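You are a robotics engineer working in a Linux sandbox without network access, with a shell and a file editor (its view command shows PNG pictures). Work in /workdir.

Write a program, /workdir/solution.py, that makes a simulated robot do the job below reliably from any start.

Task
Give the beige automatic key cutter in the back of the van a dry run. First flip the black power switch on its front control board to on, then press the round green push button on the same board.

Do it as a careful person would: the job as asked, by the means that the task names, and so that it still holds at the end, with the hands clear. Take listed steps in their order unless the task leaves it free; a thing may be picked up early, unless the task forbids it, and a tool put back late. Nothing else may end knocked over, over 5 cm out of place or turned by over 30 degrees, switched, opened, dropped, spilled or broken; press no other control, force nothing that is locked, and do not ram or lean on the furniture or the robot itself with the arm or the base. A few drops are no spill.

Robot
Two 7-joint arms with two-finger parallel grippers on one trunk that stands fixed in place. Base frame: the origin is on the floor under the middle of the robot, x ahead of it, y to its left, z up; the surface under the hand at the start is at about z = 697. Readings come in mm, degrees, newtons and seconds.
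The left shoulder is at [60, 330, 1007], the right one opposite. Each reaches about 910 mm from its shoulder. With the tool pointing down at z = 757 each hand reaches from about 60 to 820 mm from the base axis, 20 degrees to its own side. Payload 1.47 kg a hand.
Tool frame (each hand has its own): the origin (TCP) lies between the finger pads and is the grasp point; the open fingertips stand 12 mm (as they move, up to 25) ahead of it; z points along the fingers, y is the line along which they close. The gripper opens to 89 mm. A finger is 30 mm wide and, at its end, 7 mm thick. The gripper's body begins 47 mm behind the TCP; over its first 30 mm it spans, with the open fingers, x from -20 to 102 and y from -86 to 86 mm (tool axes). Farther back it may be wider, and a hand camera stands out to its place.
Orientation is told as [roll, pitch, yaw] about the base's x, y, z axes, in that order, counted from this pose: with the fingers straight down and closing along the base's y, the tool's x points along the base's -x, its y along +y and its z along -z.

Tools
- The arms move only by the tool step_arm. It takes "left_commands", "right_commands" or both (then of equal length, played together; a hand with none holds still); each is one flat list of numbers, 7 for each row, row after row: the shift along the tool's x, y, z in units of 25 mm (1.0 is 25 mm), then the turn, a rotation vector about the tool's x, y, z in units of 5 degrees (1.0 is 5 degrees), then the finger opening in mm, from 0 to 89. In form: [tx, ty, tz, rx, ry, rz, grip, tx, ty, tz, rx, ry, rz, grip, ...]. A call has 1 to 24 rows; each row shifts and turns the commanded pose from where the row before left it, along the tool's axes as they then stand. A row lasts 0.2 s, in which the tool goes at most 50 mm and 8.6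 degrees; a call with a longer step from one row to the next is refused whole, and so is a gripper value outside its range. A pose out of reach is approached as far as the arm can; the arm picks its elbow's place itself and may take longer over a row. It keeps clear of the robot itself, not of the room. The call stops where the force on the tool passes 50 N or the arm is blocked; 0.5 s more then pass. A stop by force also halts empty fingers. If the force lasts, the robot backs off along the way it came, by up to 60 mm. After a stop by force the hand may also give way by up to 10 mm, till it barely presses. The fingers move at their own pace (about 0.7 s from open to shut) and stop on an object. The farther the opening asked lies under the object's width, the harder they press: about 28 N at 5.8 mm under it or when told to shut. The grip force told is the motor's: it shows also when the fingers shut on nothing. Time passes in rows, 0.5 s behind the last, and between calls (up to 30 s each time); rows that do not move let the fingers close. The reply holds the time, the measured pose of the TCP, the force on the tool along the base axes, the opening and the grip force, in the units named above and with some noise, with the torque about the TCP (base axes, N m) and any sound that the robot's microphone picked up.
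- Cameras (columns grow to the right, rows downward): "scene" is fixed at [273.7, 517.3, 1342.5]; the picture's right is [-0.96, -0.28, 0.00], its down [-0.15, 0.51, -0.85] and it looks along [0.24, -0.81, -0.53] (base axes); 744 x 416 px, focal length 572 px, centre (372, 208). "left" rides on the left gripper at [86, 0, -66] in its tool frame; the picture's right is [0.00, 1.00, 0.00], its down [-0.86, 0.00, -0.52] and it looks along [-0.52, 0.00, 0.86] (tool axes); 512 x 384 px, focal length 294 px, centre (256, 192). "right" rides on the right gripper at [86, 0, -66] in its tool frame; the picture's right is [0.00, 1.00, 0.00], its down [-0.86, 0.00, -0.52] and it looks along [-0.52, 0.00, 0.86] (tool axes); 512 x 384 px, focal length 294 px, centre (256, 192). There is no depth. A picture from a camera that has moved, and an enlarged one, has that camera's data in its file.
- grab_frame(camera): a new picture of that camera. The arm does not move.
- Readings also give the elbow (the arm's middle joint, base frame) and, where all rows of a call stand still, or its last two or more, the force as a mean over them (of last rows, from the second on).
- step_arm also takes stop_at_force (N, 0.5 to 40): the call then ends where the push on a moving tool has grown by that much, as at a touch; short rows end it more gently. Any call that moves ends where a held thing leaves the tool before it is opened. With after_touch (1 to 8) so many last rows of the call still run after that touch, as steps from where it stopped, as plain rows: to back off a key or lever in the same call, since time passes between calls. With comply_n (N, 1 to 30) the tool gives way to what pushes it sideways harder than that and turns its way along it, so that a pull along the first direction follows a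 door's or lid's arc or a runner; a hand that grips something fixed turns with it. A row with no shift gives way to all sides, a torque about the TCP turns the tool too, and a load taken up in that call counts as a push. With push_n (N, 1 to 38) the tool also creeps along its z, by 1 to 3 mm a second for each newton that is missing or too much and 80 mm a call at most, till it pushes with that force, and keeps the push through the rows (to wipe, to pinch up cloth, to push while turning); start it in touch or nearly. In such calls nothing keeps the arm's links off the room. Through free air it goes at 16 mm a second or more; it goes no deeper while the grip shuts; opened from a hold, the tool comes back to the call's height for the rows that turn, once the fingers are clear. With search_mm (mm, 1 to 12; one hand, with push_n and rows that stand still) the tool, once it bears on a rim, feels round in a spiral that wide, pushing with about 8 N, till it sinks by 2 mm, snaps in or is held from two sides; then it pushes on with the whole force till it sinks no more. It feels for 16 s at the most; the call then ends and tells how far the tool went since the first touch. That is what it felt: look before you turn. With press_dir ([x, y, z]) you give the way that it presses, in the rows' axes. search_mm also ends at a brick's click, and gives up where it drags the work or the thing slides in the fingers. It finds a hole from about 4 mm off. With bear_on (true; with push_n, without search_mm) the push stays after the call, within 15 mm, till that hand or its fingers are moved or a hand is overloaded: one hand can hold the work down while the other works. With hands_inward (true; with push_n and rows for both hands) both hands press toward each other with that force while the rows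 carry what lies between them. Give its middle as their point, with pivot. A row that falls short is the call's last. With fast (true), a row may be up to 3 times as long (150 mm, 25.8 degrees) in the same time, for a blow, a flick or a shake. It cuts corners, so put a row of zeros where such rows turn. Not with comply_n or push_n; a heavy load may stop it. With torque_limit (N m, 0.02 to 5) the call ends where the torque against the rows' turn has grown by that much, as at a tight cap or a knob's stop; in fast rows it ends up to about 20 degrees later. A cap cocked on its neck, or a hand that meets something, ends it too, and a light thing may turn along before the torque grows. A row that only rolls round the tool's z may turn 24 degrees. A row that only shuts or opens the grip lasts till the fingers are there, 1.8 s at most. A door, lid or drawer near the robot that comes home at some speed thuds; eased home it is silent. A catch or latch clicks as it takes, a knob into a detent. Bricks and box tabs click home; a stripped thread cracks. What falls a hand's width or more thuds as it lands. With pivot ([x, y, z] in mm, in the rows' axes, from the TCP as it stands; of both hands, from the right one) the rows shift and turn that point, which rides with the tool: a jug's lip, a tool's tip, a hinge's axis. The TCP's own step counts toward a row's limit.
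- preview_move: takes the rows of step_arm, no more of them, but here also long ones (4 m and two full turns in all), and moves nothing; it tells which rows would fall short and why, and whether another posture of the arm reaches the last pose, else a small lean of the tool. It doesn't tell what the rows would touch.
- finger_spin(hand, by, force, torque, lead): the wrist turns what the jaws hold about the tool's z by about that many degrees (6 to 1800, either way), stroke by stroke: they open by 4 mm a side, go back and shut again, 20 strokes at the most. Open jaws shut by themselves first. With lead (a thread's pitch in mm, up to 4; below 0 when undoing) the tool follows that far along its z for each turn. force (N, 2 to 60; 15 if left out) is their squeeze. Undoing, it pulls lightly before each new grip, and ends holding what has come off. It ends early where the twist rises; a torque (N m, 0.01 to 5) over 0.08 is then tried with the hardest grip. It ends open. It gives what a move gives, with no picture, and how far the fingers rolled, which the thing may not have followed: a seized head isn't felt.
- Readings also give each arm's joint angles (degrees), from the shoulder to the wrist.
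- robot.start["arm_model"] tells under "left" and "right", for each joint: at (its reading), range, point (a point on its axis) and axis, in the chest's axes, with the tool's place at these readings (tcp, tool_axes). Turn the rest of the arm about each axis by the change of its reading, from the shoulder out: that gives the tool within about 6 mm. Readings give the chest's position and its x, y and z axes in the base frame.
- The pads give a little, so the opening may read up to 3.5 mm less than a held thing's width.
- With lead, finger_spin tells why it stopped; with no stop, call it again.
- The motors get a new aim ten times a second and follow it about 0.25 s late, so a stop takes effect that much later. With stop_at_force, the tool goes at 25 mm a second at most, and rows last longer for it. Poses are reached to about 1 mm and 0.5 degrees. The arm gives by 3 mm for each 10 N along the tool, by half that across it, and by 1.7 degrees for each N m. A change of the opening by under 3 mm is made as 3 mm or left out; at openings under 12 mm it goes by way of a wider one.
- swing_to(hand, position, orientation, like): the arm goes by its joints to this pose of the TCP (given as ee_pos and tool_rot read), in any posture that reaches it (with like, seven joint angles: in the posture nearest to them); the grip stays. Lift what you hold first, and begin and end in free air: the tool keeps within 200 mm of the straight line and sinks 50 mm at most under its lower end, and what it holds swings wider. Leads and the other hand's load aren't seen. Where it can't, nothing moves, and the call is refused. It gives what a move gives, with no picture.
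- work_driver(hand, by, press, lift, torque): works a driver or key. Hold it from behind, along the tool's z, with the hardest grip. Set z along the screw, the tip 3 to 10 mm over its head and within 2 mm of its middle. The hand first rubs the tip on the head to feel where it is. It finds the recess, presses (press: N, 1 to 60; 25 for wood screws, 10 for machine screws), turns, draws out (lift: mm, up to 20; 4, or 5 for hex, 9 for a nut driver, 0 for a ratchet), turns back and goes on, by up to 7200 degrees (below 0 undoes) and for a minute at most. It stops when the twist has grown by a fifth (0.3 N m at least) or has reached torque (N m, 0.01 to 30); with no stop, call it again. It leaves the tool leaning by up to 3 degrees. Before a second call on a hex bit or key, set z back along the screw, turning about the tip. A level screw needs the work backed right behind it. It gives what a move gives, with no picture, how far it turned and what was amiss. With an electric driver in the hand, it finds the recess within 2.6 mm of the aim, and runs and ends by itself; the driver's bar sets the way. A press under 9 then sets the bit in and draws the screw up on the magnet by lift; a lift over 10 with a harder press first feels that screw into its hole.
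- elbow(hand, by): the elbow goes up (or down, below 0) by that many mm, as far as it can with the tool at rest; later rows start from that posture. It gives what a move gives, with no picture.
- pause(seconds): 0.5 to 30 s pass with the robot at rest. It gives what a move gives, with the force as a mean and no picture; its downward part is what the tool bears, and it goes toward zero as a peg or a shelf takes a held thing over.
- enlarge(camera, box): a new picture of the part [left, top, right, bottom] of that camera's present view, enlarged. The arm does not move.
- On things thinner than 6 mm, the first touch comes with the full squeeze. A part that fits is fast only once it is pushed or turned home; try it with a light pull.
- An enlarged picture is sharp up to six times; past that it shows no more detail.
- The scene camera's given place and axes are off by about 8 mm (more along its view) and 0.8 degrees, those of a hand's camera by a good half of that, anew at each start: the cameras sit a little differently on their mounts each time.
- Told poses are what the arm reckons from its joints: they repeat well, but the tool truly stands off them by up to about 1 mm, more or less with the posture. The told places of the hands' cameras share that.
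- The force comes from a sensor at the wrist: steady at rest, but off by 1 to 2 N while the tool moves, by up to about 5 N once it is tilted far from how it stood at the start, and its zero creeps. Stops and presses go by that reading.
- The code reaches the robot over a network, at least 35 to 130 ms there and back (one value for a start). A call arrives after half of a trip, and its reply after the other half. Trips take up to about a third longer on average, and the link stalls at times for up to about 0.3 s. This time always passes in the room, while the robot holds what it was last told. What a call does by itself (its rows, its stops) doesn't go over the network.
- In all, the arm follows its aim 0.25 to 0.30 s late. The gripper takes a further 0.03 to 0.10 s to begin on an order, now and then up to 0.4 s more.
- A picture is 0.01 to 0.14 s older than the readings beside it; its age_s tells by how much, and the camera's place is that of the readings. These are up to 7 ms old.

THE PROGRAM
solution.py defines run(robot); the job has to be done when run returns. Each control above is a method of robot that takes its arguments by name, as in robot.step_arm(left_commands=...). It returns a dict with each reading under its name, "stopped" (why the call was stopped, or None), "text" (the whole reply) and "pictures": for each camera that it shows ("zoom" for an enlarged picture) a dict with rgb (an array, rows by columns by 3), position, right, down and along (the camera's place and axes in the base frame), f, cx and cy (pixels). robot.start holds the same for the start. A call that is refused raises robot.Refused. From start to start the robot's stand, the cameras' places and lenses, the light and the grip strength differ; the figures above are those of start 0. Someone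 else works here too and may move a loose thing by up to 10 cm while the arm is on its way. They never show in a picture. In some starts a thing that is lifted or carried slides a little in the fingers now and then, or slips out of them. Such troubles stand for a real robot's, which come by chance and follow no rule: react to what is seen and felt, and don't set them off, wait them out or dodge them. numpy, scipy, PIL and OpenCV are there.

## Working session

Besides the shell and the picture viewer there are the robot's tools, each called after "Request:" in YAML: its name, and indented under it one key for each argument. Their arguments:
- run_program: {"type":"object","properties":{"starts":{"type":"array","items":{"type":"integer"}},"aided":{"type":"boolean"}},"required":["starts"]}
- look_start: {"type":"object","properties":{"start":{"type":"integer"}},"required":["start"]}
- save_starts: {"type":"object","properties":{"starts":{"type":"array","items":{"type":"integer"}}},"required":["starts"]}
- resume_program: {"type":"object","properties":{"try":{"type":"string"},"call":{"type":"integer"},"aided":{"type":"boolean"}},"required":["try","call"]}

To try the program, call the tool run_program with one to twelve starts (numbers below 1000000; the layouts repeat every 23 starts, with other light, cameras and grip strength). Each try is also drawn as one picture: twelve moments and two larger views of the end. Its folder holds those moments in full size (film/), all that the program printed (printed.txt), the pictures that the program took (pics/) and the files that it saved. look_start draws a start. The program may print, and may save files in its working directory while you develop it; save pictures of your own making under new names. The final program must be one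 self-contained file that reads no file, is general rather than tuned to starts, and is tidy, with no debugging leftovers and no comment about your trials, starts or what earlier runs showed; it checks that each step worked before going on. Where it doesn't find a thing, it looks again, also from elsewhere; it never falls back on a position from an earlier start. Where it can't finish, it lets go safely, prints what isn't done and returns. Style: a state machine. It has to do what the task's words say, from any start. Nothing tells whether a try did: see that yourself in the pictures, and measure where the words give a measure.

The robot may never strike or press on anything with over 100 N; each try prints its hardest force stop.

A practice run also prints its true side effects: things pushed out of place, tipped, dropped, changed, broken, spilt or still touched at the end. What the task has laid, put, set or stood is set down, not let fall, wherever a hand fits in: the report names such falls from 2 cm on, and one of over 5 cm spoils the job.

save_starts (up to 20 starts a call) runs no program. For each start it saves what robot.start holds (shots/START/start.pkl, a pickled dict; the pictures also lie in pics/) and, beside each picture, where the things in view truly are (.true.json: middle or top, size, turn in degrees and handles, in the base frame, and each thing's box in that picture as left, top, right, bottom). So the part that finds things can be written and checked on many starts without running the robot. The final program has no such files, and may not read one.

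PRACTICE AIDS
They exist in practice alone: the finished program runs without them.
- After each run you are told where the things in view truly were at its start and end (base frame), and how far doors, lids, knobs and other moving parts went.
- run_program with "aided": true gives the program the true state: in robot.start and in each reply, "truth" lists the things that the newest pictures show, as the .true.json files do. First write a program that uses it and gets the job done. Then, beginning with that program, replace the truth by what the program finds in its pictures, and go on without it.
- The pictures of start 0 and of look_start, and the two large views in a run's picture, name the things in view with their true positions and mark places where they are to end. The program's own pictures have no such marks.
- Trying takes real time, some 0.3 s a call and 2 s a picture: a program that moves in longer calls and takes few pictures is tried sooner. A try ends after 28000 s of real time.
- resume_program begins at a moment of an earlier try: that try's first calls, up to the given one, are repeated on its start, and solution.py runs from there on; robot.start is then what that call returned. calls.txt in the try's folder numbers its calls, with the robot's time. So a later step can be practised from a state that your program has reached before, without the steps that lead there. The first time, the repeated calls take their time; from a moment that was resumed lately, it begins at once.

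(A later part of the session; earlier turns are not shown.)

Request:
run_program:
  starts: [12,14,15]
  aided: true

```text
start 12: the program ran to its end; ended at 112 s after 86 calls; force stops 0; side effects: none; picture: runs/008_start12/film.png
truly, at the start (base frame, mm): automatic key cutter power switch middle [615.0, 47.0, 865.0], turned to -0.0 degrees (shut 0.0, open 50.0); automatic key cutter start button middle [636.0, -42.0, 872.0], slid to -0.0 (shut 0.0, open 2.0); automatic key cutter clamp knob middle [619.0, -38.0, 768.0], turned to 0.0 degrees (shut 0.0, open 180.0); automatic key cutter clamp jaw middle [618.0, -13.0, 776.0], slid to 0.0 (shut 0.0, open 6.0); code cutter clamp knob middle [606.0, -253.0, 763.0], turned to 0.0 degrees (shut 0.0, open 180.0); code cutter clamp jaw middle [630.0, -252.0, 771.0], slid to 0.0 (shut 0.0, open 6.0); automatic key cutter carriage middle [603.0, 0.0, 754.0], slid to 0.0 (shut 0.0, open 50.0); code cutter depth slide middle [640.0, -233.0, 760.0], slid to 0.0 (shut 0.0, open 12.0); automatic key cutter end mill middle [659.0, 10.0, 786.0], turned to -0.0 degrees (shut 0.0, open 360.0); code cutter cross slide middle [636.0, -241.0, 746.0], slid to 0.0 (shut 0.0, open 17.0); code cutter space crank middle [642.0, -159.0, 729.0], turned to 0.0 degrees (shut 0.0, open 1440.0); code cutter depth crank middle [576.0, -283.0, 729.0], turned to 0.0 degrees (shut 0.0, open 360.0); code cutter milling wheel middle [686.0, -261.0, 768.0], turned to 0.0 degrees (shut 0.0, open 360.0); automatic key cutter middle [705.0, 5.0, 856.0], turned -88.0 degrees; code cutter middle [734.0, -269.0, 783.0], turned -88.0 degrees; parts cup middle [719.0, -465.0, 975.0], turned -90.0 degrees
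truly, at the end (base frame, mm): automatic key cutter power switch middle [615.0, 47.0, 878.0], turned to 49.8 degrees (shut 0.0, open 50.0); automatic key cutter start button middle [636.0, -42.0, 872.0], slid to -0.0 (shut 0.0, open 2.0); automatic key cutter clamp jaw middle [618.0, -13.0, 776.0], slid to 0.0 (shut 0.0, open 6.0); automatic key cutter carriage middle [603.0, 0.0, 754.0], slid to 0.0 (shut 0.0, open 50.0); automatic key cutter end mill middle [659.0, 10.0, 786.0], turned to 0.0 degrees (shut 0.0, open 360.0); parts cup middle [719.0, -465.0, 975.0], turned -90.0 degrees; lock cylinder middle [719.0, -465.0, 967.0], turned -84.0 degrees; automatic key cutter clamp knob middle [619.0, -38.0, 768.0], turned to 0.0 degrees (shut 0.0, open 180.0); code cutter clamp knob middle [606.0, -253.0, 763.0], turned to 0.0 degrees (shut 0.0, open 180.0); code cutter clamp jaw middle [630.0, -252.0, 771.0], slid to 0.0 (shut 0.0, open 6.0); code cutter depth crank middle [576.0, -283.0, 729.0], turned to 0.0 degrees (shut 0.0, open 360.0)
truly, parts that move: automatic key cutter power switch turns from 0 (shut) to 50 (open) degrees: -0 at the start, -0 to 49.8 on the way, 49.8 at the end; automatic key cutter start button slides from 0 (shut) to 2 (open) mm: -0 at the start, -0 to 2 on the way, -0 at the end; automatic key cutter clamp knob turns from 0 (shut) to 180 (open) degrees: 0 at the start, 0 to 0 on the way, 0 at the end; automatic key cutter clamp jaw slides from 0 (shut) to 6 (open) mm: 0 at the start, 0 to 0 on the way, 0 at the end; code cutter clamp knob turns from 0 (shut) to 180 (open) degrees: 0 at the start, 0 to 0 on the way, 0 at the end; code cutter clamp jaw slides from 0 (shut) to 6 (open) mm: 0 at the start, 0 to 0 on the way, 0 at the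 end; automatic key cutter carriage slides from 0 (shut) to 50 (open) mm: 0 at the start, 0 to 0 on the way, 0 at the end; code cutter depth slide slides from 0 (shut) to 12 (open) mm: 0 at the start, 0 to 0 on the way, 0 at the end
board 1 ([638.0, -45.0, 875.0], False, [611.0, 44.0, 862.0])
board 2 ([640.0, -46.0, 874.0], False, [613.0, 44.0, 861.0])
board 3 ([640.0, -48.0, 876.0], False, None)
board 4 None
board 5 ([637.0, -44.0, 876.0], False, [609.0, 45.0, 864.0])
board 6 ([638.0, -45.0, 875.0], False, [612.0, 44.0, 862.0])
board 7 ([636.0, -43.0, 876.0], False, [610.0, 46.0, 863.0])
board 8 ([636.0, -43.0, 876.0], False, [609.0, 46.0, 864.0])
board 9 ([637.0, -43.0, 876.0], False, [610.0, 46.0, 864.0])
tips [-3.7, 1.1, -6.1]
tips [-4.5, 0.5, -6.3]
tips [-3.8, 0.7, -6.1]
tips [-4.3, 0.6, -6.0]
board 10 ([633.0, -43.0, 870.0], False, [606.0, 47.0, 858.0])
board 11 ([632.0, -45.0, 871.0], False, [605.0, 45.0, 858.0])
board 12 ([631.0, -43.0, 870.0], False, [605.0, 47.0, 858.0])
board 13 ([632.0, -43.0, 870.0], True, [606.0, 46.0, 884.0])
board 14 ([633.0, -43.0, 870.0], True, [606.0, 47.0, 884.0])
Done: the power switch is on and the green button has been pressed.

start 14: the program ran to its end; ended at 100 s after 86 calls; force stops 0; side effects: none; picture: runs/008_start14/film.png
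truly, at the start (base frame, mm): automatic key cutter power switch middle [565.0, -3.0, 865.0], turned to -0.0 degrees (shut 0.0, open 50.0); automatic key cutter start button middle [586.0, -93.0, 872.0], slid to -0.0 (shut 0.0, open 2.0); automatic key cutter clamp jaw middle [568.0, -63.0, 776.0], slid to 0.0 (shut 0.0, open 6.0); decoder case middle [650.0, 350.0, 818.0], turned -84.0 degrees; automatic key cutter clamp knob middle [569.0, -88.0, 768.0], turned to 0.0 degrees (shut 0.0, open 180.0); automatic key cutter carriage middle [553.0, -50.0, 754.0], slid to 0.0 (shut 0.0, open 50.0); automatic key cutter end mill middle [609.0, -40.0, 786.0], turned to -0.0 degrees (shut 0.0, open 360.0); code cutter clamp knob middle [556.0, -303.0, 763.0], turned to 0.0 degrees (shut 0.0, open 180.0); code cutter clamp jaw middle [580.0, -302.0, 771.0], slid to 0.0 (shut 0.0, open 6.0); code cutter depth slide middle [590.0, -283.0, 760.0], slid to 0.0 (shut 0.0, open 12.0); automatic key cutter middle [655.0, -45.0, 856.0], turned -88.0 degrees; code cutter space crank middle [592.0, -209.0, 729.0], turned to 0.0 degrees (shut 0.0, open 1440.0); code cutter cross slide middle [586.0, -291.0, 746.0], slid to 0.0 (shut 0.0, open 17.0); code cutter depth crank middle [526.0, -333.0, 729.0], turned to 0.0 degrees (shut 0.0, open 360.0); code cutter milling wheel middle [636.0, -311.0, 768.0], turned to 0.0 degrees (shut 0.0, open 360.0)
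truly, at the end (base frame, mm): automatic key cutter power switch middle [565.0, -3.0, 878.0], turned to 49.9 degrees (shut 0.0, open 50.0); automatic key cutter start button middle [586.0, -93.0, 872.0], slid to -0.0 (shut 0.0, open 2.0); code cutter clamp knob middle [556.0, -303.0, 763.0], turned to 0.0 degrees (shut 0.0, open 180.0); parts cup middle [669.0, -516.0, 975.0], turned -90.0 degrees; code cutter clamp jaw middle [580.0, -302.0, 771.0], slid to 0.0 (shut 0.0, open 6.0); automatic key cutter clamp jaw middle [568.0, -63.0, 776.0], slid to 0.0 (shut 0.0, open 6.0); automatic key cutter end mill middle [609.0, -40.0, 786.0], turned to 0.0 degrees (shut 0.0, open 360.0); automatic key cutter carriage middle [553.0, -50.0, 754.0], slid to 0.0 (shut 0.0, open 50.0); code cutter depth crank middle [526.0, -333.0, 729.0], turned to 0.0 degrees (shut 0.0, open 360.0); code cutter depth slide middle [590.0, -283.0, 760.0], slid to 0.0 (shut 0.0, open 12.0); automatic key cutter clamp knob middle [569.0, -88.0, 768.0], turned to 0.0 degrees (shut 0.0, open 180.0); code cutter cross slide middle [586.0, -291.0, 746.0], slid to 0.0 (shut 0.0, open 17.0); decoder case middle [650.0, 350.0, 818.0], turned -84.0 degrees; automatic key cutter middle [655.0, -45.0, 856.0], turned -88.0 degrees; code cutter milling wheel middle [636.0, -311.0, 768.0], turned to 0.0 degrees (shut 0.0, open 360.0)
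truly, parts that move: automatic key cutter power switch turns from 0 (shut) to 50 (open) degrees: -0 at the start, -0 to 49.9 on the way, 49.9 at the end; automatic key cutter start button slides from 0 (shut) to 2 (open) mm: -0 at the start, -0 to 2 on the way, -0 at the end; automatic key cutter clamp jaw slides from 0 (shut) to 6 (open) mm: 0 at the start, 0 to 0 on the way, 0 at the end; automatic key cutter clamp knob turns from 0 (shut) to 180 (open) degrees: 0 at the start, 0 to 0 on the way, 0 at the end; automatic key cutter carriage slides from 0 (shut) to 50 (open) mm: 0 at the start, 0 to 0 on the way, 0 at the end; automatic key cutter end mill turns from 0 (shut) to 360 (open) degrees: -0 at the start, -0 to -0 on the way, 0 at the end; code cutter clamp knob turns from 0 (shut) to 180 (open) degrees: 0 at the start, 0 to 0 on the way, 0 at the end; code cutter clamp jaw slides from 0 (shut) to 6 (open) mm: 0 at the start, 0 to 0 on the way, 0 at the end
board 1 ([582.0, -98.0, 871.0], False, [553.0, -9.0, 858.0])
board 2 ([584.0, -99.0, 870.0], False, [555.0, -9.0, 856.0])
board 3 ([584.0, -98.0, 869.0], False, None)
board 4 None
board 5 ([583.0, -99.0, 869.0], False, None)
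board 6 ([580.0, -97.0, 871.0], False, [553.0, -9.0, 858.0])
board 7 ([583.0, -98.0, 870.0], False, [556.0, -9.0, 857.0])
board 8 ([586.0, -98.0, 869.0], False, [558.0, -8.0, 856.0])
board 9 ([585.0, -98.0, 870.0], False, [558.0, -8.0, 857.0])
tips [-0.6, 4.0, 1.1]
tips [-0.2, 4.3, 0.8]
tips [-0.5, 4.4, 1.3]
tips [-0.2, 4.2, 1.3]
board 10 ([583.0, -93.0, 871.0], False, [556.0, -4.0, 858.0])
board 11 ([581.0, -94.0, 872.0], False, [554.0, -5.0, 859.0])
board 12 ([584.0, -93.0, 871.0], False, [557.0, -4.0, 858.0])
board 13 ([584.0, -93.0, 871.0], True, [558.0, -4.0, 884.0])
board 14 ([585.0, -93.0, 871.0], True, [558.0, -4.0, 885.0])
Done: the power switch is on and the green button has been pressed.

start 15: the program ran to its end; ended at 103 s after 86 calls; force stops 0; side effects: none; picture: runs/008_start15/film.png
truly, at the start (base frame, mm): automatic key cutter power switch middle [565.0, 47.0, 865.0], turned to -0.0 degrees (shut 0.0, open 50.0); automatic key cutter start button middle [586.0, -43.0, 872.0], slid to -0.0 (shut 0.0, open 2.0); code cutter clamp knob middle [556.0, -253.0, 763.0], turned to 0.0 degrees (shut 0.0, open 180.0); code cutter clamp jaw middle [580.0, -252.0, 771.0], slid to 0.0 (shut 0.0, open 6.0); code cutter depth slide middle [590.0, -233.0, 760.0], slid to 0.0 (shut 0.0, open 12.0); code cutter cross slide middle [586.0, -241.0, 746.0], slid to 0.0 (shut 0.0, open 17.0); code cutter depth crank middle [526.0, -283.0, 729.0], turned to 0.0 degrees (shut 0.0, open 360.0); automatic key cutter clamp knob middle [569.0, -38.0, 768.0], turned to 0.0 degrees (shut 0.0, open 180.0); parts cup middle [669.0, -466.0, 975.0], turned -90.0 degrees; automatic key cutter clamp jaw middle [568.0, -13.0, 776.0], slid to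 0.0 (shut 0.0, open 6.0); code cutter milling wheel middle [636.0, -261.0, 768.0], turned to 0.0 degrees (shut 0.0, open 360.0); code cutter space crank middle [592.0, -159.0, 729.0], turned to 0.0 degrees (shut 0.0, open 1440.0); automatic key cutter carriage middle [553.0, 0.0, 754.0], slid to 0.0 (shut 0.0, open 50.0); automatic key cutter end mill middle [609.0, 10.0, 786.0], turned to -0.0 degrees (shut 0.0, open 360.0); automatic key cutter middle [655.0, 5.0, 856.0], turned -88.0 degrees; code cutter motor switch middle [759.0, -327.0, 840.0], turned to -0.0 degrees (shut 0.0, open 50.0)
truly, at the end (base frame, mm): automatic key cutter power switch middle [565.0, 47.0, 878.0], turned to 49.9 degrees (shut 0.0, open 50.0); automatic key cutter start button middle [586.0, -43.0, 872.0], slid to -0.0 (shut 0.0, open 2.0); parts cup middle [669.0, -466.0, 975.0], turned -90.0 degrees; automatic key cutter clamp jaw middle [568.0, -13.0, 776.0], slid to 0.0 (shut 0.0, open 6.0); automatic key cutter end mill middle [609.0, 10.0, 786.0], turned to 0.0 degrees (shut 0.0, open 360.0); automatic key cutter carriage middle [553.0, 0.0, 754.0], slid to 0.0 (shut 0.0, open 50.0); code cutter clamp knob middle [556.0, -253.0, 763.0], turned to 0.0 degrees (shut 0.0, open 180.0); automatic key cutter clamp knob middle [569.0, -38.0, 768.0], turned to 0.0 degrees (shut 0.0, open 180.0); code cutter clamp jaw middle [580.0, -252.0, 771.0], slid to 0.0 (shut 0.0, open 6.0); code cutter depth crank middle [526.0, -283.0, 729.0], turned to 0.0 degrees (shut 0.0, open 360.0); automatic key cutter middle [655.0, 5.0, 856.0], turned -88.0 degrees; parts cup middle [669.0, -539.0, 975.0], turned -90.0 degrees; code cutter depth slide middle [590.0, -233.0, 760.0], slid to 0.0 (shut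 0.0, open 12.0); code cutter cross slide middle [586.0, -241.0, 746.0], slid to 0.0 (shut 0.0, open 17.0); code cutter milling wheel middle [636.0, -261.0, 768.0], turned to 0.0 degrees (shut 0.0, open 360.0)
truly, parts that move: automatic key cutter power switch turns from 0 (shut) to 50 (open) degrees: -0 at the start, -0 to 49.9 on the way, 49.9 at the end; automatic key cutter start button slides from 0 (shut) to 2 (open) mm: -0 at the start, -0 to 2 on the way, -0 at the end; code cutter clamp knob turns from 0 (shut) to 180 (open) degrees: 0 at the start, 0 to 0 on the way, 0 at the end; code cutter clamp jaw slides from 0 (shut) to 6 (open) mm: 0 at the start, 0 to 0 on the way, 0 at the end; code cutter depth slide slides from 0 (shut) to 12 (open) mm: 0 at the start, 0 to 0 on the way, 0 at the end; code cutter cross slide slides from 0 (shut) to 17 (open) mm: 0 at the start, 0 to 0 on the way, 0 at the end; code cutter depth crank turns from 0 (shut) to 360 (open) degrees: 0 at the start, 0 to 0 on the way, 0 at the end; automatic key cutter clamp knob turns from 0 (shut) to 180 (open) degrees: 0 at the start, 0 to 0 on the way, 0 at the end
board 1 ([575.0, -44.0, 874.0], False, [546.0, 45.0, 860.0])
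board 2 ([576.0, -44.0, 876.0], False, [546.0, 45.0, 862.0])
board 3 ([574.0, -39.0, 874.0], False, None)
board 4 None
board 5 ([576.0, -45.0, 872.0], False, None)
board 6 ([575.0, -44.0, 874.0], False, [546.0, 45.0, 860.0])
board 7 ([575.0, -45.0, 870.0], False, [547.0, 44.0, 856.0])
board 8 ([576.0, -45.0, 870.0], False, [547.0, 44.0, 856.0])
board 9 ([576.0, -45.0, 870.0], False, [547.0, 45.0, 856.0])
tips [9.4, 1.9, 1.8]
tips [9.6, 1.7, 1.9]
tips [9.3, 2.2, 1.8]
tips [9.2, 2.0, 1.8]
board 10 ([584.0, -42.0, 872.0], False, [556.0, 47.0, 858.0])
board 11 ([584.0, -42.0, 872.0], False, [555.0, 47.0, 858.0])
board 12 ([585.0, -43.0, 872.0], False, [556.0, 46.0, 858.0])
board 13 ([584.0, -42.0, 872.0], True, [555.0, 46.0, 884.0])
board 14 ([585.0, -43.0, 872.0], True, [556.0, 46.0, 884.0])
Done: the power switch is on and the green button has been pressed.
```

```bash
cd /workdir && cp dev/final_v1.py solution.py && python -m pyflakes solution.py 2>/dev/null; grep -n "print(\|DBG\|temporary\|open(" solution.py; tail -5 solution.py; md5sum solution.py
```

```text
443:        print(f"{state.name}: {error}")
568:            print("Done: the power switch is on and the green button has been pressed.")
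572:        print(f"Not done: {' and '.join(missing)} ({self.trouble}).")
        print(f"Not done: {' and '.join(missing)} ({self.trouble}).")


def run(robot):
    DryRun(robot).run()
2f776bccf864075653103a12694bf675  solution.py
```

Request:
run_program:
  starts: [101,237,1033,4242,7919,12345,28657,54321,99991,314159,577215,861803]

```text
start 101: the program ran to its end; ended at 55 s after 36 calls; force stops 0; side effects: none; picture: runs/009_start101/film.png
truly, at the start (base frame, mm): automatic key cutter power switch middle [615.0, 47.0, 865.0], turned to -0.0 degrees (shut 0.0, open 50.0); automatic key cutter start button middle [636.0, -43.0, 872.0], slid to -0.0 (shut 0.0, open 2.0); automatic key cutter clamp jaw middle [618.0, -13.0, 776.0], slid to 0.0 (shut 0.0, open 6.0); automatic key cutter carriage middle [603.0, 0.0, 754.0], slid to 0.0 (shut 0.0, open 50.0); code cutter clamp knob middle [606.0, -253.0, 763.0], turned to 0.0 degrees (shut 0.0, open 180.0); code cutter clamp jaw middle [630.0, -252.0, 771.0], slid to 0.0 (shut 0.0, open 6.0); decoder case middle [700.0, 400.0, 818.0], turned -84.0 degrees; automatic key cutter clamp knob middle [619.0, -38.0, 768.0], turned to 0.0 degrees (shut 0.0, open 180.0); code cutter depth slide middle [640.0, -233.0, 760.0], slid to 0.0 (shut 0.0, open 12.0); code cutter depth crank middle [576.0, -283.0, 729.0], turned to 0.0 degrees (shut 0.0, open 360.0); automatic key cutter middle [705.0, 5.0, 856.0], turned -88.0 degrees; code cutter cross slide middle [636.0, -241.0, 746.0], slid to 0.0 (shut 0.0, open 17.0); code cutter milling wheel middle [686.0, -261.0, 768.0], turned to 0.0 degrees (shut 0.0, open 360.0); code cutter space crank middle [642.0, -159.0, 729.0], turned to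 0.0 degrees (shut 0.0, open 1440.0)
truly, at the end (base frame, mm): automatic key cutter power switch middle [615.0, 47.0, 878.0], turned to 49.8 degrees (shut 0.0, open 50.0); automatic key cutter start button middle [636.0, -43.0, 872.0], slid to -0.0 (shut 0.0, open 2.0); automatic key cutter clamp jaw middle [618.0, -13.0, 776.0], slid to 0.0 (shut 0.0, open 6.0); automatic key cutter carriage middle [603.0, 0.0, 754.0], slid to 0.0 (shut 0.0, open 50.0); automatic key cutter end mill middle [659.0, 10.0, 786.0], turned to 0.0 degrees (shut 0.0, open 360.0); automatic key cutter clamp knob middle [619.0, -38.0, 768.0], turned to 0.0 degrees (shut 0.0, open 180.0); code cutter clamp knob middle [606.0, -253.0, 763.0], turned to 0.0 degrees (shut 0.0, open 180.0); code cutter clamp jaw middle [630.0, -252.0, 771.0], slid to 0.0 (shut 0.0, open 6.0); code cutter depth crank middle [576.0, -283.0, 729.0], turned to 0.0 degrees (shut 0.0, open 360.0)
truly, parts that move: automatic key cutter power switch turns from 0 (shut) to 50 (open) degrees: -0 at the start, -0 to 49.8 on the way, 49.8 at the end; automatic key cutter start button slides from 0 (shut) to 2 (open) mm: -0 at the start, -0 to 2 on the way, -0 at the end; automatic key cutter clamp jaw slides from 0 (shut) to 6 (open) mm: 0 at the start, 0 to 0 on the way, 0 at the end; automatic key cutter carriage slides from 0 (shut) to 50 (open) mm: 0 at the start, 0 to 0 on the way, 0 at the end; code cutter clamp knob turns from 0 (shut) to 180 (open) degrees: 0 at the start, 0 to 0 on the way, 0 at the end; code cutter clamp jaw slides from 0 (shut) to 6 (open) mm: 0 at the start, 0 to 0 on the way, 0 at the end; automatic key cutter clamp knob turns from 0 (shut) to 180 (open) degrees: 0 at the start, 0 to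 0 on the way, 0 at the end; code cutter depth slide slides from 0 (shut) to 12 (open) mm: 0 at the start, 0 to 0 on the way, 0 at the end
Done: the power switch is on and the green button has been pressed.

start 237: the program ran to its end; ended at 53 s after 36 calls; force stops 0; side effects: none; picture: runs/009_start237/film.png
truly, at the start (base frame, mm): automatic key cutter power switch middle [565.0, 47.0, 865.0], turned to -0.0 degrees (shut 0.0, open 50.0); automatic key cutter start button middle [586.0, -43.0, 872.0], slid to -0.0 (shut 0.0, open 2.0); code cutter clamp knob middle [556.0, -253.0, 763.0], turned to 0.0 degrees (shut 0.0, open 180.0); code cutter clamp jaw middle [580.0, -252.0, 771.0], slid to 0.0 (shut 0.0, open 6.0); code cutter depth slide middle [590.0, -233.0, 760.0], slid to 0.0 (shut 0.0, open 12.0); parts cup middle [669.0, -466.0, 975.0], turned -90.0 degrees; code cutter depth crank middle [526.0, -283.0, 729.0], turned to 0.0 degrees (shut 0.0, open 360.0); code cutter cross slide middle [586.0, -241.0, 746.0], slid to 0.0 (shut 0.0, open 17.0); code cutter milling wheel middle [636.0, -261.0, 768.0], turned to 0.0 degrees (shut 0.0, open 360.0); automatic key cutter clamp knob middle [569.0, -38.0, 768.0], turned to 0.0 degrees (shut 0.0, open 180.0); automatic key cutter clamp jaw middle [568.0, -13.0, 776.0], slid to 0.0 (shut 0.0, open 6.0); code cutter space crank middle [592.0, -159.0, 729.0], turned to 0.0 degrees (shut 0.0, open 1440.0); automatic key cutter carriage middle [553.0, 0.0, 754.0], slid to 0.0 (shut 0.0, open 50.0); automatic key cutter end mill middle [609.0, 10.0, 786.0], turned to -0.0 degrees (shut 0.0, open 360.0); parts cup middle [669.0, -539.0, 975.0], turned -90.0 degrees; automatic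 key cutter middle [655.0, 5.0, 856.0], turned -88.0 degrees
truly, at the end (base frame, mm): automatic key cutter power switch middle [565.0, 47.0, 878.0], turned to 49.9 degrees (shut 0.0, open 50.0); automatic key cutter start button middle [586.0, -43.0, 872.0], slid to -0.0 (shut 0.0, open 2.0); parts cup middle [669.0, -466.0, 975.0], turned -90.0 degrees; automatic key cutter clamp jaw middle [568.0, -13.0, 776.0], slid to 0.0 (shut 0.0, open 6.0); automatic key cutter end mill middle [609.0, 10.0, 786.0], turned to 0.0 degrees (shut 0.0, open 360.0); automatic key cutter carriage middle [553.0, 0.0, 754.0], slid to 0.0 (shut 0.0, open 50.0); code cutter clamp knob middle [556.0, -253.0, 763.0], turned to 0.0 degrees (shut 0.0, open 180.0); automatic key cutter clamp knob middle [569.0, -38.0, 768.0], turned to 0.0 degrees (shut 0.0, open 180.0); code cutter clamp jaw middle [580.0, -252.0, 771.0], slid to 0.0 (shut 0.0, open 6.0); code cutter depth crank middle [526.0, -283.0, 729.0], turned to 0.0 degrees (shut 0.0, open 360.0); parts cup middle [669.0, -539.0, 975.0], turned -90.0 degrees; automatic key cutter middle [655.0, 5.0, 856.0], turned -88.0 degrees; code cutter depth slide middle [590.0, -233.0, 760.0], slid to 0.0 (shut 0.0, open 12.0); code cutter cross slide middle [586.0, -241.0, 746.0], slid to 0.0 (shut 0.0, open 17.0); code cutter milling wheel middle [636.0, -261.0, 768.0], turned to 0.0 degrees (shut 0.0, open 360.0)
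truly, parts that move: automatic key cutter power switch turns from 0 (shut) to 50 (open) degrees: -0 at the start, -0 to 49.9 on the way, 49.9 at the end; automatic key cutter start button slides from 0 (shut) to 2 (open) mm: -0 at the start, -0 to 2 on the way, -0 at the end; code cutter clamp knob turns from 0 (shut) to 180 (open) degrees: 0 at the start, 0 to 0 on the way, 0 at the end; code cutter clamp jaw slides from 0 (shut) to 6 (open) mm: 0 at the start, 0 to 0 on the way, 0 at the end; code cutter depth slide slides from 0 (shut) to 12 (open) mm: 0 at the start, 0 to 0 on the way, 0 at the end; code cutter depth crank turns from 0 (shut) to 360 (open) degrees: 0 at the start, 0 to 0 on the way, 0 at the end; code cutter cross slide slides from 0 (shut) to 17 (open) mm: 0 at the start, 0 to 0 on the way, 0 at the end; code cutter milling wheel turns from 0 (shut) to 360 (open) degrees: 0 at the start, 0 to 0 on the way, 0 at the end
Done: the power switch is on and the green button has been pressed.

start 1033: the program ran to its end; ended at 55 s after 36 calls; force stops 0; side effects: none; picture: runs/009_start1033/film.png
truly, at the start (base frame, mm): automatic key cutter power switch middle [565.0, -3.0, 865.0], turned to -0.0 degrees (shut 0.0, open 50.0); automatic key cutter start button middle [586.0, -93.0, 872.0], slid to -0.0 (shut 0.0, open 2.0); decoder case middle [650.0, 350.0, 818.0], turned -84.0 degrees; automatic key cutter end mill middle [609.0, -40.0, 786.0], turned to -0.0 degrees (shut 0.0, open 360.0); automatic key cutter clamp jaw middle [568.0, -63.0, 776.0], slid to 0.0 (shut 0.0, open 6.0); automatic key cutter carriage middle [553.0, -50.0, 754.0], slid to 0.0 (shut 0.0, open 50.0); code cutter clamp knob middle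 [556.0, -303.0, 763.0], turned to 0.0 degrees (shut 0.0, open 180.0); code cutter clamp jaw middle [580.0, -302.0, 771.0], slid to 0.0 (shut 0.0, open 6.0); automatic key cutter clamp knob middle [569.0, -88.0, 768.0], turned to 0.0 degrees (shut 0.0, open 180.0); automatic key cutter middle [655.0, -45.0, 856.0], turned -88.0 degrees; code cutter depth slide middle [590.0, -283.0, 760.0], slid to 0.0 (shut 0.0, open 12.0); code cutter cross slide middle [586.0, -291.0, 746.0], slid to 0.0 (shut 0.0, open 17.0); code cutter depth crank middle [526.0, -333.0, 729.0], turned to 0.0 degrees (shut 0.0, open 360.0); code cutter milling wheel middle [636.0, -311.0, 768.0], turned to 0.0 degrees (shut 0.0, open 360.0); code cutter space crank middle [592.0, -209.0, 729.0], turned to 0.0 degrees (shut 0.0, open 1440.0)
truly, at the end (base frame, mm): automatic key cutter power switch middle [565.0, -3.0, 878.0], turned to 49.9 degrees (shut 0.0, open 50.0); automatic key cutter start button middle [586.0, -93.0, 872.0], slid to -0.0 (shut 0.0, open 2.0); code cutter clamp knob middle [556.0, -303.0, 763.0], turned to 0.0 degrees (shut 0.0, open 180.0); code cutter clamp jaw middle [580.0, -302.0, 771.0], slid to 0.0 (shut 0.0, open 6.0); automatic key cutter clamp jaw middle [568.0, -63.0, 776.0], slid to 0.0 (shut 0.0, open 6.0); automatic key cutter end mill middle [609.0, -40.0, 786.0], turned to 0.0 degrees (shut 0.0, open 360.0); automatic key cutter carriage middle [553.0, -50.0, 754.0], slid to 0.0 (shut 0.0, open 50.0); code cutter depth crank middle [526.0, -333.0, 729.0], turned to 0.0 degrees (shut 0.0, open 360.0); code cutter depth slide middle [590.0, -283.0, 760.0], slid to 0.0 (shut 0.0, open 12.0); automatic key cutter clamp knob middle [569.0, -88.0, 768.0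], turned to 0.0 degrees (shut 0.0, open 180.0); code cutter cross slide middle [586.0, -291.0, 746.0], slid to 0.0 (shut 0.0, open 17.0); decoder case middle [650.0, 350.0, 818.0], turned -84.0 degrees; automatic key cutter middle [655.0, -45.0, 856.0], turned -88.0 degrees; code cutter milling wheel middle [636.0, -311.0, 768.0], turned to 0.0 degrees (shut 0.0, open 360.0)
truly, parts that move: automatic key cutter power switch turns from 0 (shut) to 50 (open) degrees: -0 at the start, -0 to 49.9 on the way, 49.9 at the end; automatic key cutter start button slides from 0 (shut) to 2 (open) mm: -0 at the start, -0 to 2 on the way, -0 at the end; automatic key cutter end mill turns from 0 (shut) to 360 (open) degrees: -0 at the start, -0 to -0 on the way, 0 at the end; automatic key cutter clamp jaw slides from 0 (shut) to 6 (open) mm: 0 at the start, 0 to 0 on the way, 0 at the end; automatic key cutter carriage slides from 0 (shut) to 50 (open) mm: 0 at the start, 0 to 0 on the way, 0 at the end; code cutter clamp knob turns from 0 (shut) to 180 (open) degrees: 0 at the start, 0 to 0 on the way, 0 at the end; code cutter clamp jaw slides from 0 (shut) to 6 (open) mm: 0 at the start, 0 to 0 on the way, 0 at the end; automatic key cutter clamp knob turns from 0 (shut) to 180 (open) degrees: 0 at the start, 0 to 0 on the way, 0 at the end
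Done: the power switch is on and the green button has been pressed.

start 4242: the program ran to its end; ended at 55 s after 36 calls; force stops 0; side effects: none; picture: runs/009_start4242/film.png
truly, at the start (base frame, mm): automatic key cutter power switch middle [565.0, 47.0, 865.0], turned to -0.0 degrees (shut 0.0, open 50.0); automatic key cutter start button middle [586.0, -43.0, 872.0], slid to -0.0 (shut 0.0, open 2.0); parts cup middle [669.0, -466.0, 975.0], turned -90.0 degrees; code cutter clamp jaw middle [580.0, -252.0, 771.0], slid to 0.0 (shut 0.0, open 6.0); parts cup middle [747.0, -466.0, 975.0], turned -90.0 degrees; code cutter milling wheel middle [636.0, -261.0, 768.0], turned to 0.0 degrees (shut 0.0, open 360.0); code cutter motor switch middle [759.0, -327.0, 840.0], turned to -0.0 degrees (shut 0.0, open 50.0); code cutter clamp knob middle [556.0, -253.0, 763.0], turned to 0.0 degrees (shut 0.0, open 180.0); code cutter depth slide middle [590.0, -233.0, 760.0], slid to 0.0 (shut 0.0, open 12.0); parts cup middle [669.0, -539.0, 975.0], turned -90.0 degrees; code cutter cross slide middle [586.0, -241.0, 746.0], slid to 0.0 (shut 0.0, open 17.0); code cutter middle [684.0, -269.0, 783.0], turned -88.0 degrees; code cutter depth crank middle [526.0, -283.0, 729.0], turned to 0.0 degrees (shut 0.0, open 360.0); parts cup middle [747.0, -539.0, 975.0], turned -90.0 degrees; parts cup middle [826.0, -466.0, 975.0], turned -90.0 degrees; code cutter space crank middle [592.0, -159.0, 729.0], turned to 0.0 degrees (shut 0.0, open 1440.0)
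truly, at the end (base frame, mm): automatic key cutter power switch middle [565.0, 47.0, 878.0], turned to 49.9 degrees (shut 0.0, open 50.0); automatic key cutter start button middle [586.0, -43.0, 872.0], slid to -0.0 (shut 0.0, open 2.0); parts cup middle [669.0, -466.0, 975.0], turned -90.0 degrees; automatic key cutter clamp jaw middle [568.0, -13.0, 776.0], slid to 0.0 (shut 0.0, open 6.0); automatic key cutter end mill middle [609.0, 10.0, 786.0], turned to 0.0 degrees (shut 0.0, open 360.0); automatic key cutter carriage middle [553.0, 0.0, 754.0], slid to 0.0 (shut 0.0, open 50.0); code cutter clamp knob middle [556.0, -253.0, 763.0], turned to 0.0 degrees (shut 0.0, open 180.0); automatic key cutter clamp knob middle [569.0, -38.0, 768.0], turned to 0.0 degrees (shut 0.0, open 180.0); code cutter clamp jaw middle [580.0, -252.0, 771.0], slid to 0.0 (shut 0.0, open 6.0); code cutter depth crank middle [526.0, -283.0, 729.0], turned to 0.0 degrees (shut 0.0, open 360.0); parts cup middle [669.0, -539.0, 975.0], turned -90.0 degrees; automatic key cutter middle [655.0, 5.0, 856.0], turned -88.0 degrees; code cutter depth slide middle [590.0, -233.0, 760.0], slid to 0.0 (shut 0.0, open 12.0); code cutter cross slide middle [586.0, -241.0, 746.0], slid to 0.0 (shut 0.0, open 17.0); code cutter milling wheel middle [636.0, -261.0, 768.0], turned to 0.0 degrees (shut 0.0, open 360.0)
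truly, parts that move: automatic key cutter power switch turns from 0 (shut) to 50 (open) degrees: -0 at the start, -0 to 49.9 on the way, 49.9 at the end; automatic key cutter start button slides from 0 (shut) to 2 (open) mm: -0 at the start, -0 to 2 on the way, -0 at the end; code cutter clamp jaw slides from 0 (shut) to 6 (open) mm: 0 at the start, 0 to 0 on the way, 0 at the end; code cutter milling wheel turns from 0 (shut) to 360 (open) degrees: 0 at the start, 0 to 0 on the way, 0 at the end; code cutter motor switch turns from 0 (shut) to 50 (open) degrees: -0 at the start, -0 to -0 on the way, -0 at the end; code cutter clamp knob turns from 0 (shut) to 180 (open) degrees: 0 at the start, 0 to 0 on the way, 0 at the end; code cutter depth slide slides from 0 (shut) to 12 (open) mm: 0 at the start, 0 to 0 on the way, 0 at the end; code cutter cross slide slides from 0 (shut) to 17 (open) mm: 0 at the start, 0 to 0 on the way, 0 at the end
Done: the power switch is on and the green button has been pressed.

start 7919: the program ran to its end; ended at 55 s after 36 calls; force stops 0; side effects: none; picture: runs/009_start7919/film.png
truly, at the start (base frame, mm): automatic key cutter power switch middle [565.0, 47.0, 865.0], turned to -0.0 degrees (shut 0.0, open 50.0); automatic key cutter start button middle [586.0, -43.0, 872.0], slid to -0.0 (shut 0.0, open 2.0); automatic key cutter clamp jaw middle [568.0, -13.0, 776.0], slid to 0.0 (shut 0.0, open 6.0); automatic key cutter end mill middle [609.0, 10.0, 786.0], turned to -0.0 degrees (shut 0.0, open 360.0); automatic key cutter carriage middle [553.0, 0.0, 754.0], slid to 0.0 (shut 0.0, open 50.0); code cutter clamp knob middle [556.0, -253.0, 763.0], turned to 0.0 degrees (shut 0.0, open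 180.0); code cutter clamp jaw middle [580.0, -252.0, 771.0], slid to 0.0 (shut 0.0, open 6.0); automatic key cutter clamp knob middle [569.0, -38.0, 768.0], turned to 0.0 degrees (shut 0.0, open 180.0); code cutter depth slide middle [590.0, -233.0, 760.0], slid to 0.0 (shut 0.0, open 12.0); automatic key cutter middle [655.0, 5.0, 856.0], turned -88.0 degrees; code cutter cross slide middle [586.0, -241.0, 746.0], slid to 0.0 (shut 0.0, open 17.0); code cutter depth crank middle [526.0, -283.0, 729.0], turned to 0.0 degrees (shut 0.0, open 360.0); code cutter milling wheel middle [636.0, -261.0, 768.0], turned to 0.0 degrees (shut 0.0, open 360.0); code cutter space crank middle [592.0, -159.0, 729.0], turned to 0.0 degrees (shut 0.0, open 1440.0); decoder case middle [650.0, 400.0, 818.0], turned -84.0 degrees; code cutter middle [684.0, -269.0, 783.0], turned -88.0 degrees
truly, at the end (base frame, mm): automatic key cutter power switch middle [565.0, 47.0, 878.0], turned to 49.9 degrees (shut 0.0, open 50.0); automatic key cutter start button middle [586.0, -43.0, 872.0], slid to -0.0 (shut 0.0, open 2.0); automatic key cutter clamp jaw middle [568.0, -13.0, 776.0], slid to 0.0 (shut 0.0, open 6.0); automatic key cutter end mill middle [609.0, 10.0, 786.0], turned to 0.0 degrees (shut 0.0, open 360.0); automatic key cutter carriage middle [553.0, 0.0, 754.0], slid to 0.0 (shut 0.0, open 50.0); code cutter clamp knob middle [556.0, -253.0, 763.0], turned to 0.0 degrees (shut 0.0, open 180.0); automatic key cutter clamp knob middle [569.0, -38.0, 768.0], turned to 0.0 degrees (shut 0.0, open 180.0); code cutter clamp jaw middle [580.0, -252.0, 771.0], slid to 0.0 (shut 0.0, open 6.0); code cutter depth crank middle [526.0, -283.0, 729.0], turned to 0.0 degrees (shut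 0.0, open 360.0); automatic key cutter middle [655.0, 5.0, 856.0], turned -88.0 degrees; code cutter depth slide middle [590.0, -233.0, 760.0], slid to 0.0 (shut 0.0, open 12.0); code cutter cross slide middle [586.0, -241.0, 746.0], slid to 0.0 (shut 0.0, open 17.0); code cutter milling wheel middle [636.0, -261.0, 768.0], turned to 0.0 degrees (shut 0.0, open 360.0)
truly, parts that move: automatic key cutter power switch turns from 0 (shut) to 50 (open) degrees: -0 at the start, -0 to 50 on the way, 49.9 at the end; automatic key cutter start button slides from 0 (shut) to 2 (open) mm: -0 at the start, -0 to 2 on the way, -0 at the end; automatic key cutter clamp jaw slides from 0 (shut) to 6 (open) mm: 0 at the start, 0 to 0 on the way, 0 at the end; automatic key cutter end mill turns from 0 (shut) to 360 (open) degrees: -0 at the start, -0 to -0 on the way, 0 at the end; automatic key cutter carriage slides from 0 (shut) to 50 (open) mm: 0 at the start, 0 to 0 on the way, 0 at the end; code cutter clamp knob turns from 0 (shut) to 180 (open) degrees: 0 at the start, 0 to 0 on the way, 0 at the end; code cutter clamp jaw slides from 0 (shut) to 6 (open) mm: 0 at the start, 0 to 0 on the way, 0 at the end; automatic key cutter clamp knob turns from 0 (shut) to 180 (open) degrees: 0 at the start, 0 to 0 on the way, 0 at the end
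Done: the power switch is on and the green button has been pressed.

start 12345: the program ran to its end; ended at 54 s after 36 calls; force stops 0; side effects: none; picture: runs/009_start12345/film.png
truly, at the start (base frame, mm): automatic key cutter power switch middle [565.0, 47.0, 865.0], turned to -0.0 degrees (shut 0.0, open 50.0); automatic key cutter start button middle [586.0, -43.0, 872.0], slid to -0.0 (shut 0.0, open 2.0); automatic key cutter clamp jaw middle [568.0, -13.0, 776.0], slid to 0.0 (shut 0.0, open 6.0); automatic key cutter clamp knob middle [569.0, -38.0, 768.0], turned to 0.0 degrees (shut 0.0, open 180.0); automatic key cutter carriage middle [553.0, 0.0, 754.0], slid to 0.0 (shut 0.0, open 50.0); automatic key cutter end mill middle [609.0, 10.0, 786.0], turned to -0.0 degrees (shut 0.0, open 360.0); code cutter clamp knob middle [556.0, -253.0, 763.0], turned to 0.0 degrees (shut 0.0, open 180.0); code cutter clamp jaw middle [580.0, -252.0, 771.0], slid to 0.0 (shut 0.0, open 6.0); code cutter depth slide middle [590.0, -233.0, 760.0], slid to 0.0 (shut 0.0, open 12.0); code cutter cross slide middle [586.0, -241.0, 746.0], slid to 0.0 (shut 0.0, open 17.0); code cutter depth crank middle [526.0, -283.0, 729.0], turned to 0.0 degrees (shut 0.0, open 360.0); automatic key cutter middle [655.0, 5.0, 856.0], turned -88.0 degrees; code cutter space crank middle [592.0, -159.0, 729.0], turned to 0.0 degrees (shut 0.0, open 1440.0)
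truly, at the end (base frame, mm): automatic key cutter power switch middle [565.0, 47.0, 878.0], turned to 49.9 degrees (shut 0.0, open 50.0); automatic key cutter start button middle [586.0, -43.0, 872.0], slid to -0.0 (shut 0.0, open 2.0); automatic key cutter clamp jaw middle [568.0, -13.0, 776.0], slid to 0.0 (shut 0.0, open 6.0); automatic key cutter end mill middle [609.0, 10.0, 786.0], turned to 0.0 degrees (shut 0.0, open 360.0); automatic key cutter carriage middle [553.0, 0.0, 754.0], slid to 0.0 (shut 0.0, open 50.0); code cutter clamp knob middle [556.0, -253.0, 763.0], turned to 0.0 degrees (shut 0.0, open 180.0); automatic key cutter clamp knob middle [569.0, -38.0, 768.0], turned to 0.0 degrees (shut 0.0, open 180.0); code cutter clamp jaw middle [580.0, -252.0, 771.0], slid to 0.0 (shut 0.0, open 6.0); code cutter depth crank middle [526.0, -283.0, 729.0], turned to 0.0 degrees (shut 0.0, open 360.0); automatic key cutter middle [655.0, 5.0, 856.0], turned -88.0 degrees; code cutter depth slide middle [590.0, -233.0, 760.0], slid to 0.0 (shut 0.0, open 12.0); code cutter cross slide middle [586.0, -241.0, 746.0], slid to 0.0 (shut 0.0, open 17.0); code cutter milling wheel middle [636.0, -261.0, 768.0], turned to 0.0 degrees (shut 0.0, open 360.0)
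truly, parts that move: automatic key cutter power switch turns from 0 (shut) to 50 (open) degrees: -0 at the start, -0 to 49.9 on the way, 49.9 at the end; automatic key cutter start button slides from 0 (shut) to 2 (open) mm: -0 at the start, -0 to 2 on the way, -0 at the end; automatic key cutter clamp jaw slides from 0 (shut) to 6 (open) mm: 0 at the start, 0 to 0 on the way, 0 at the end; automatic key cutter clamp knob turns from 0 (shut) to 180 (open) degrees: 0 at the start, 0 to 0 on the way, 0 at the end; automatic key cutter carriage slides from 0 (shut) to 50 (open) mm: 0 at the start, 0 to 0 on the way, 0 at the end; automatic key cutter end mill turns from 0 (shut) to 360 (open) degrees: -0 at the start, -0 to -0 on the way, 0 at the end; code cutter clamp knob turns from 0 (shut) to 180 (open) degrees: 0 at the start, 0 to 0 on the way, 0 at the end; code cutter clamp jaw slides from 0 (shut) to 6 (open) mm: 0 at the start, 0 to 0 on the way, 0 at the end
Done: the power switch is on and the green button has been pressed.

start 28657: the program ran to its end; ended at 53 s after 36 calls; force stops 0; side effects: none; picture: runs/009_start28657/film.png
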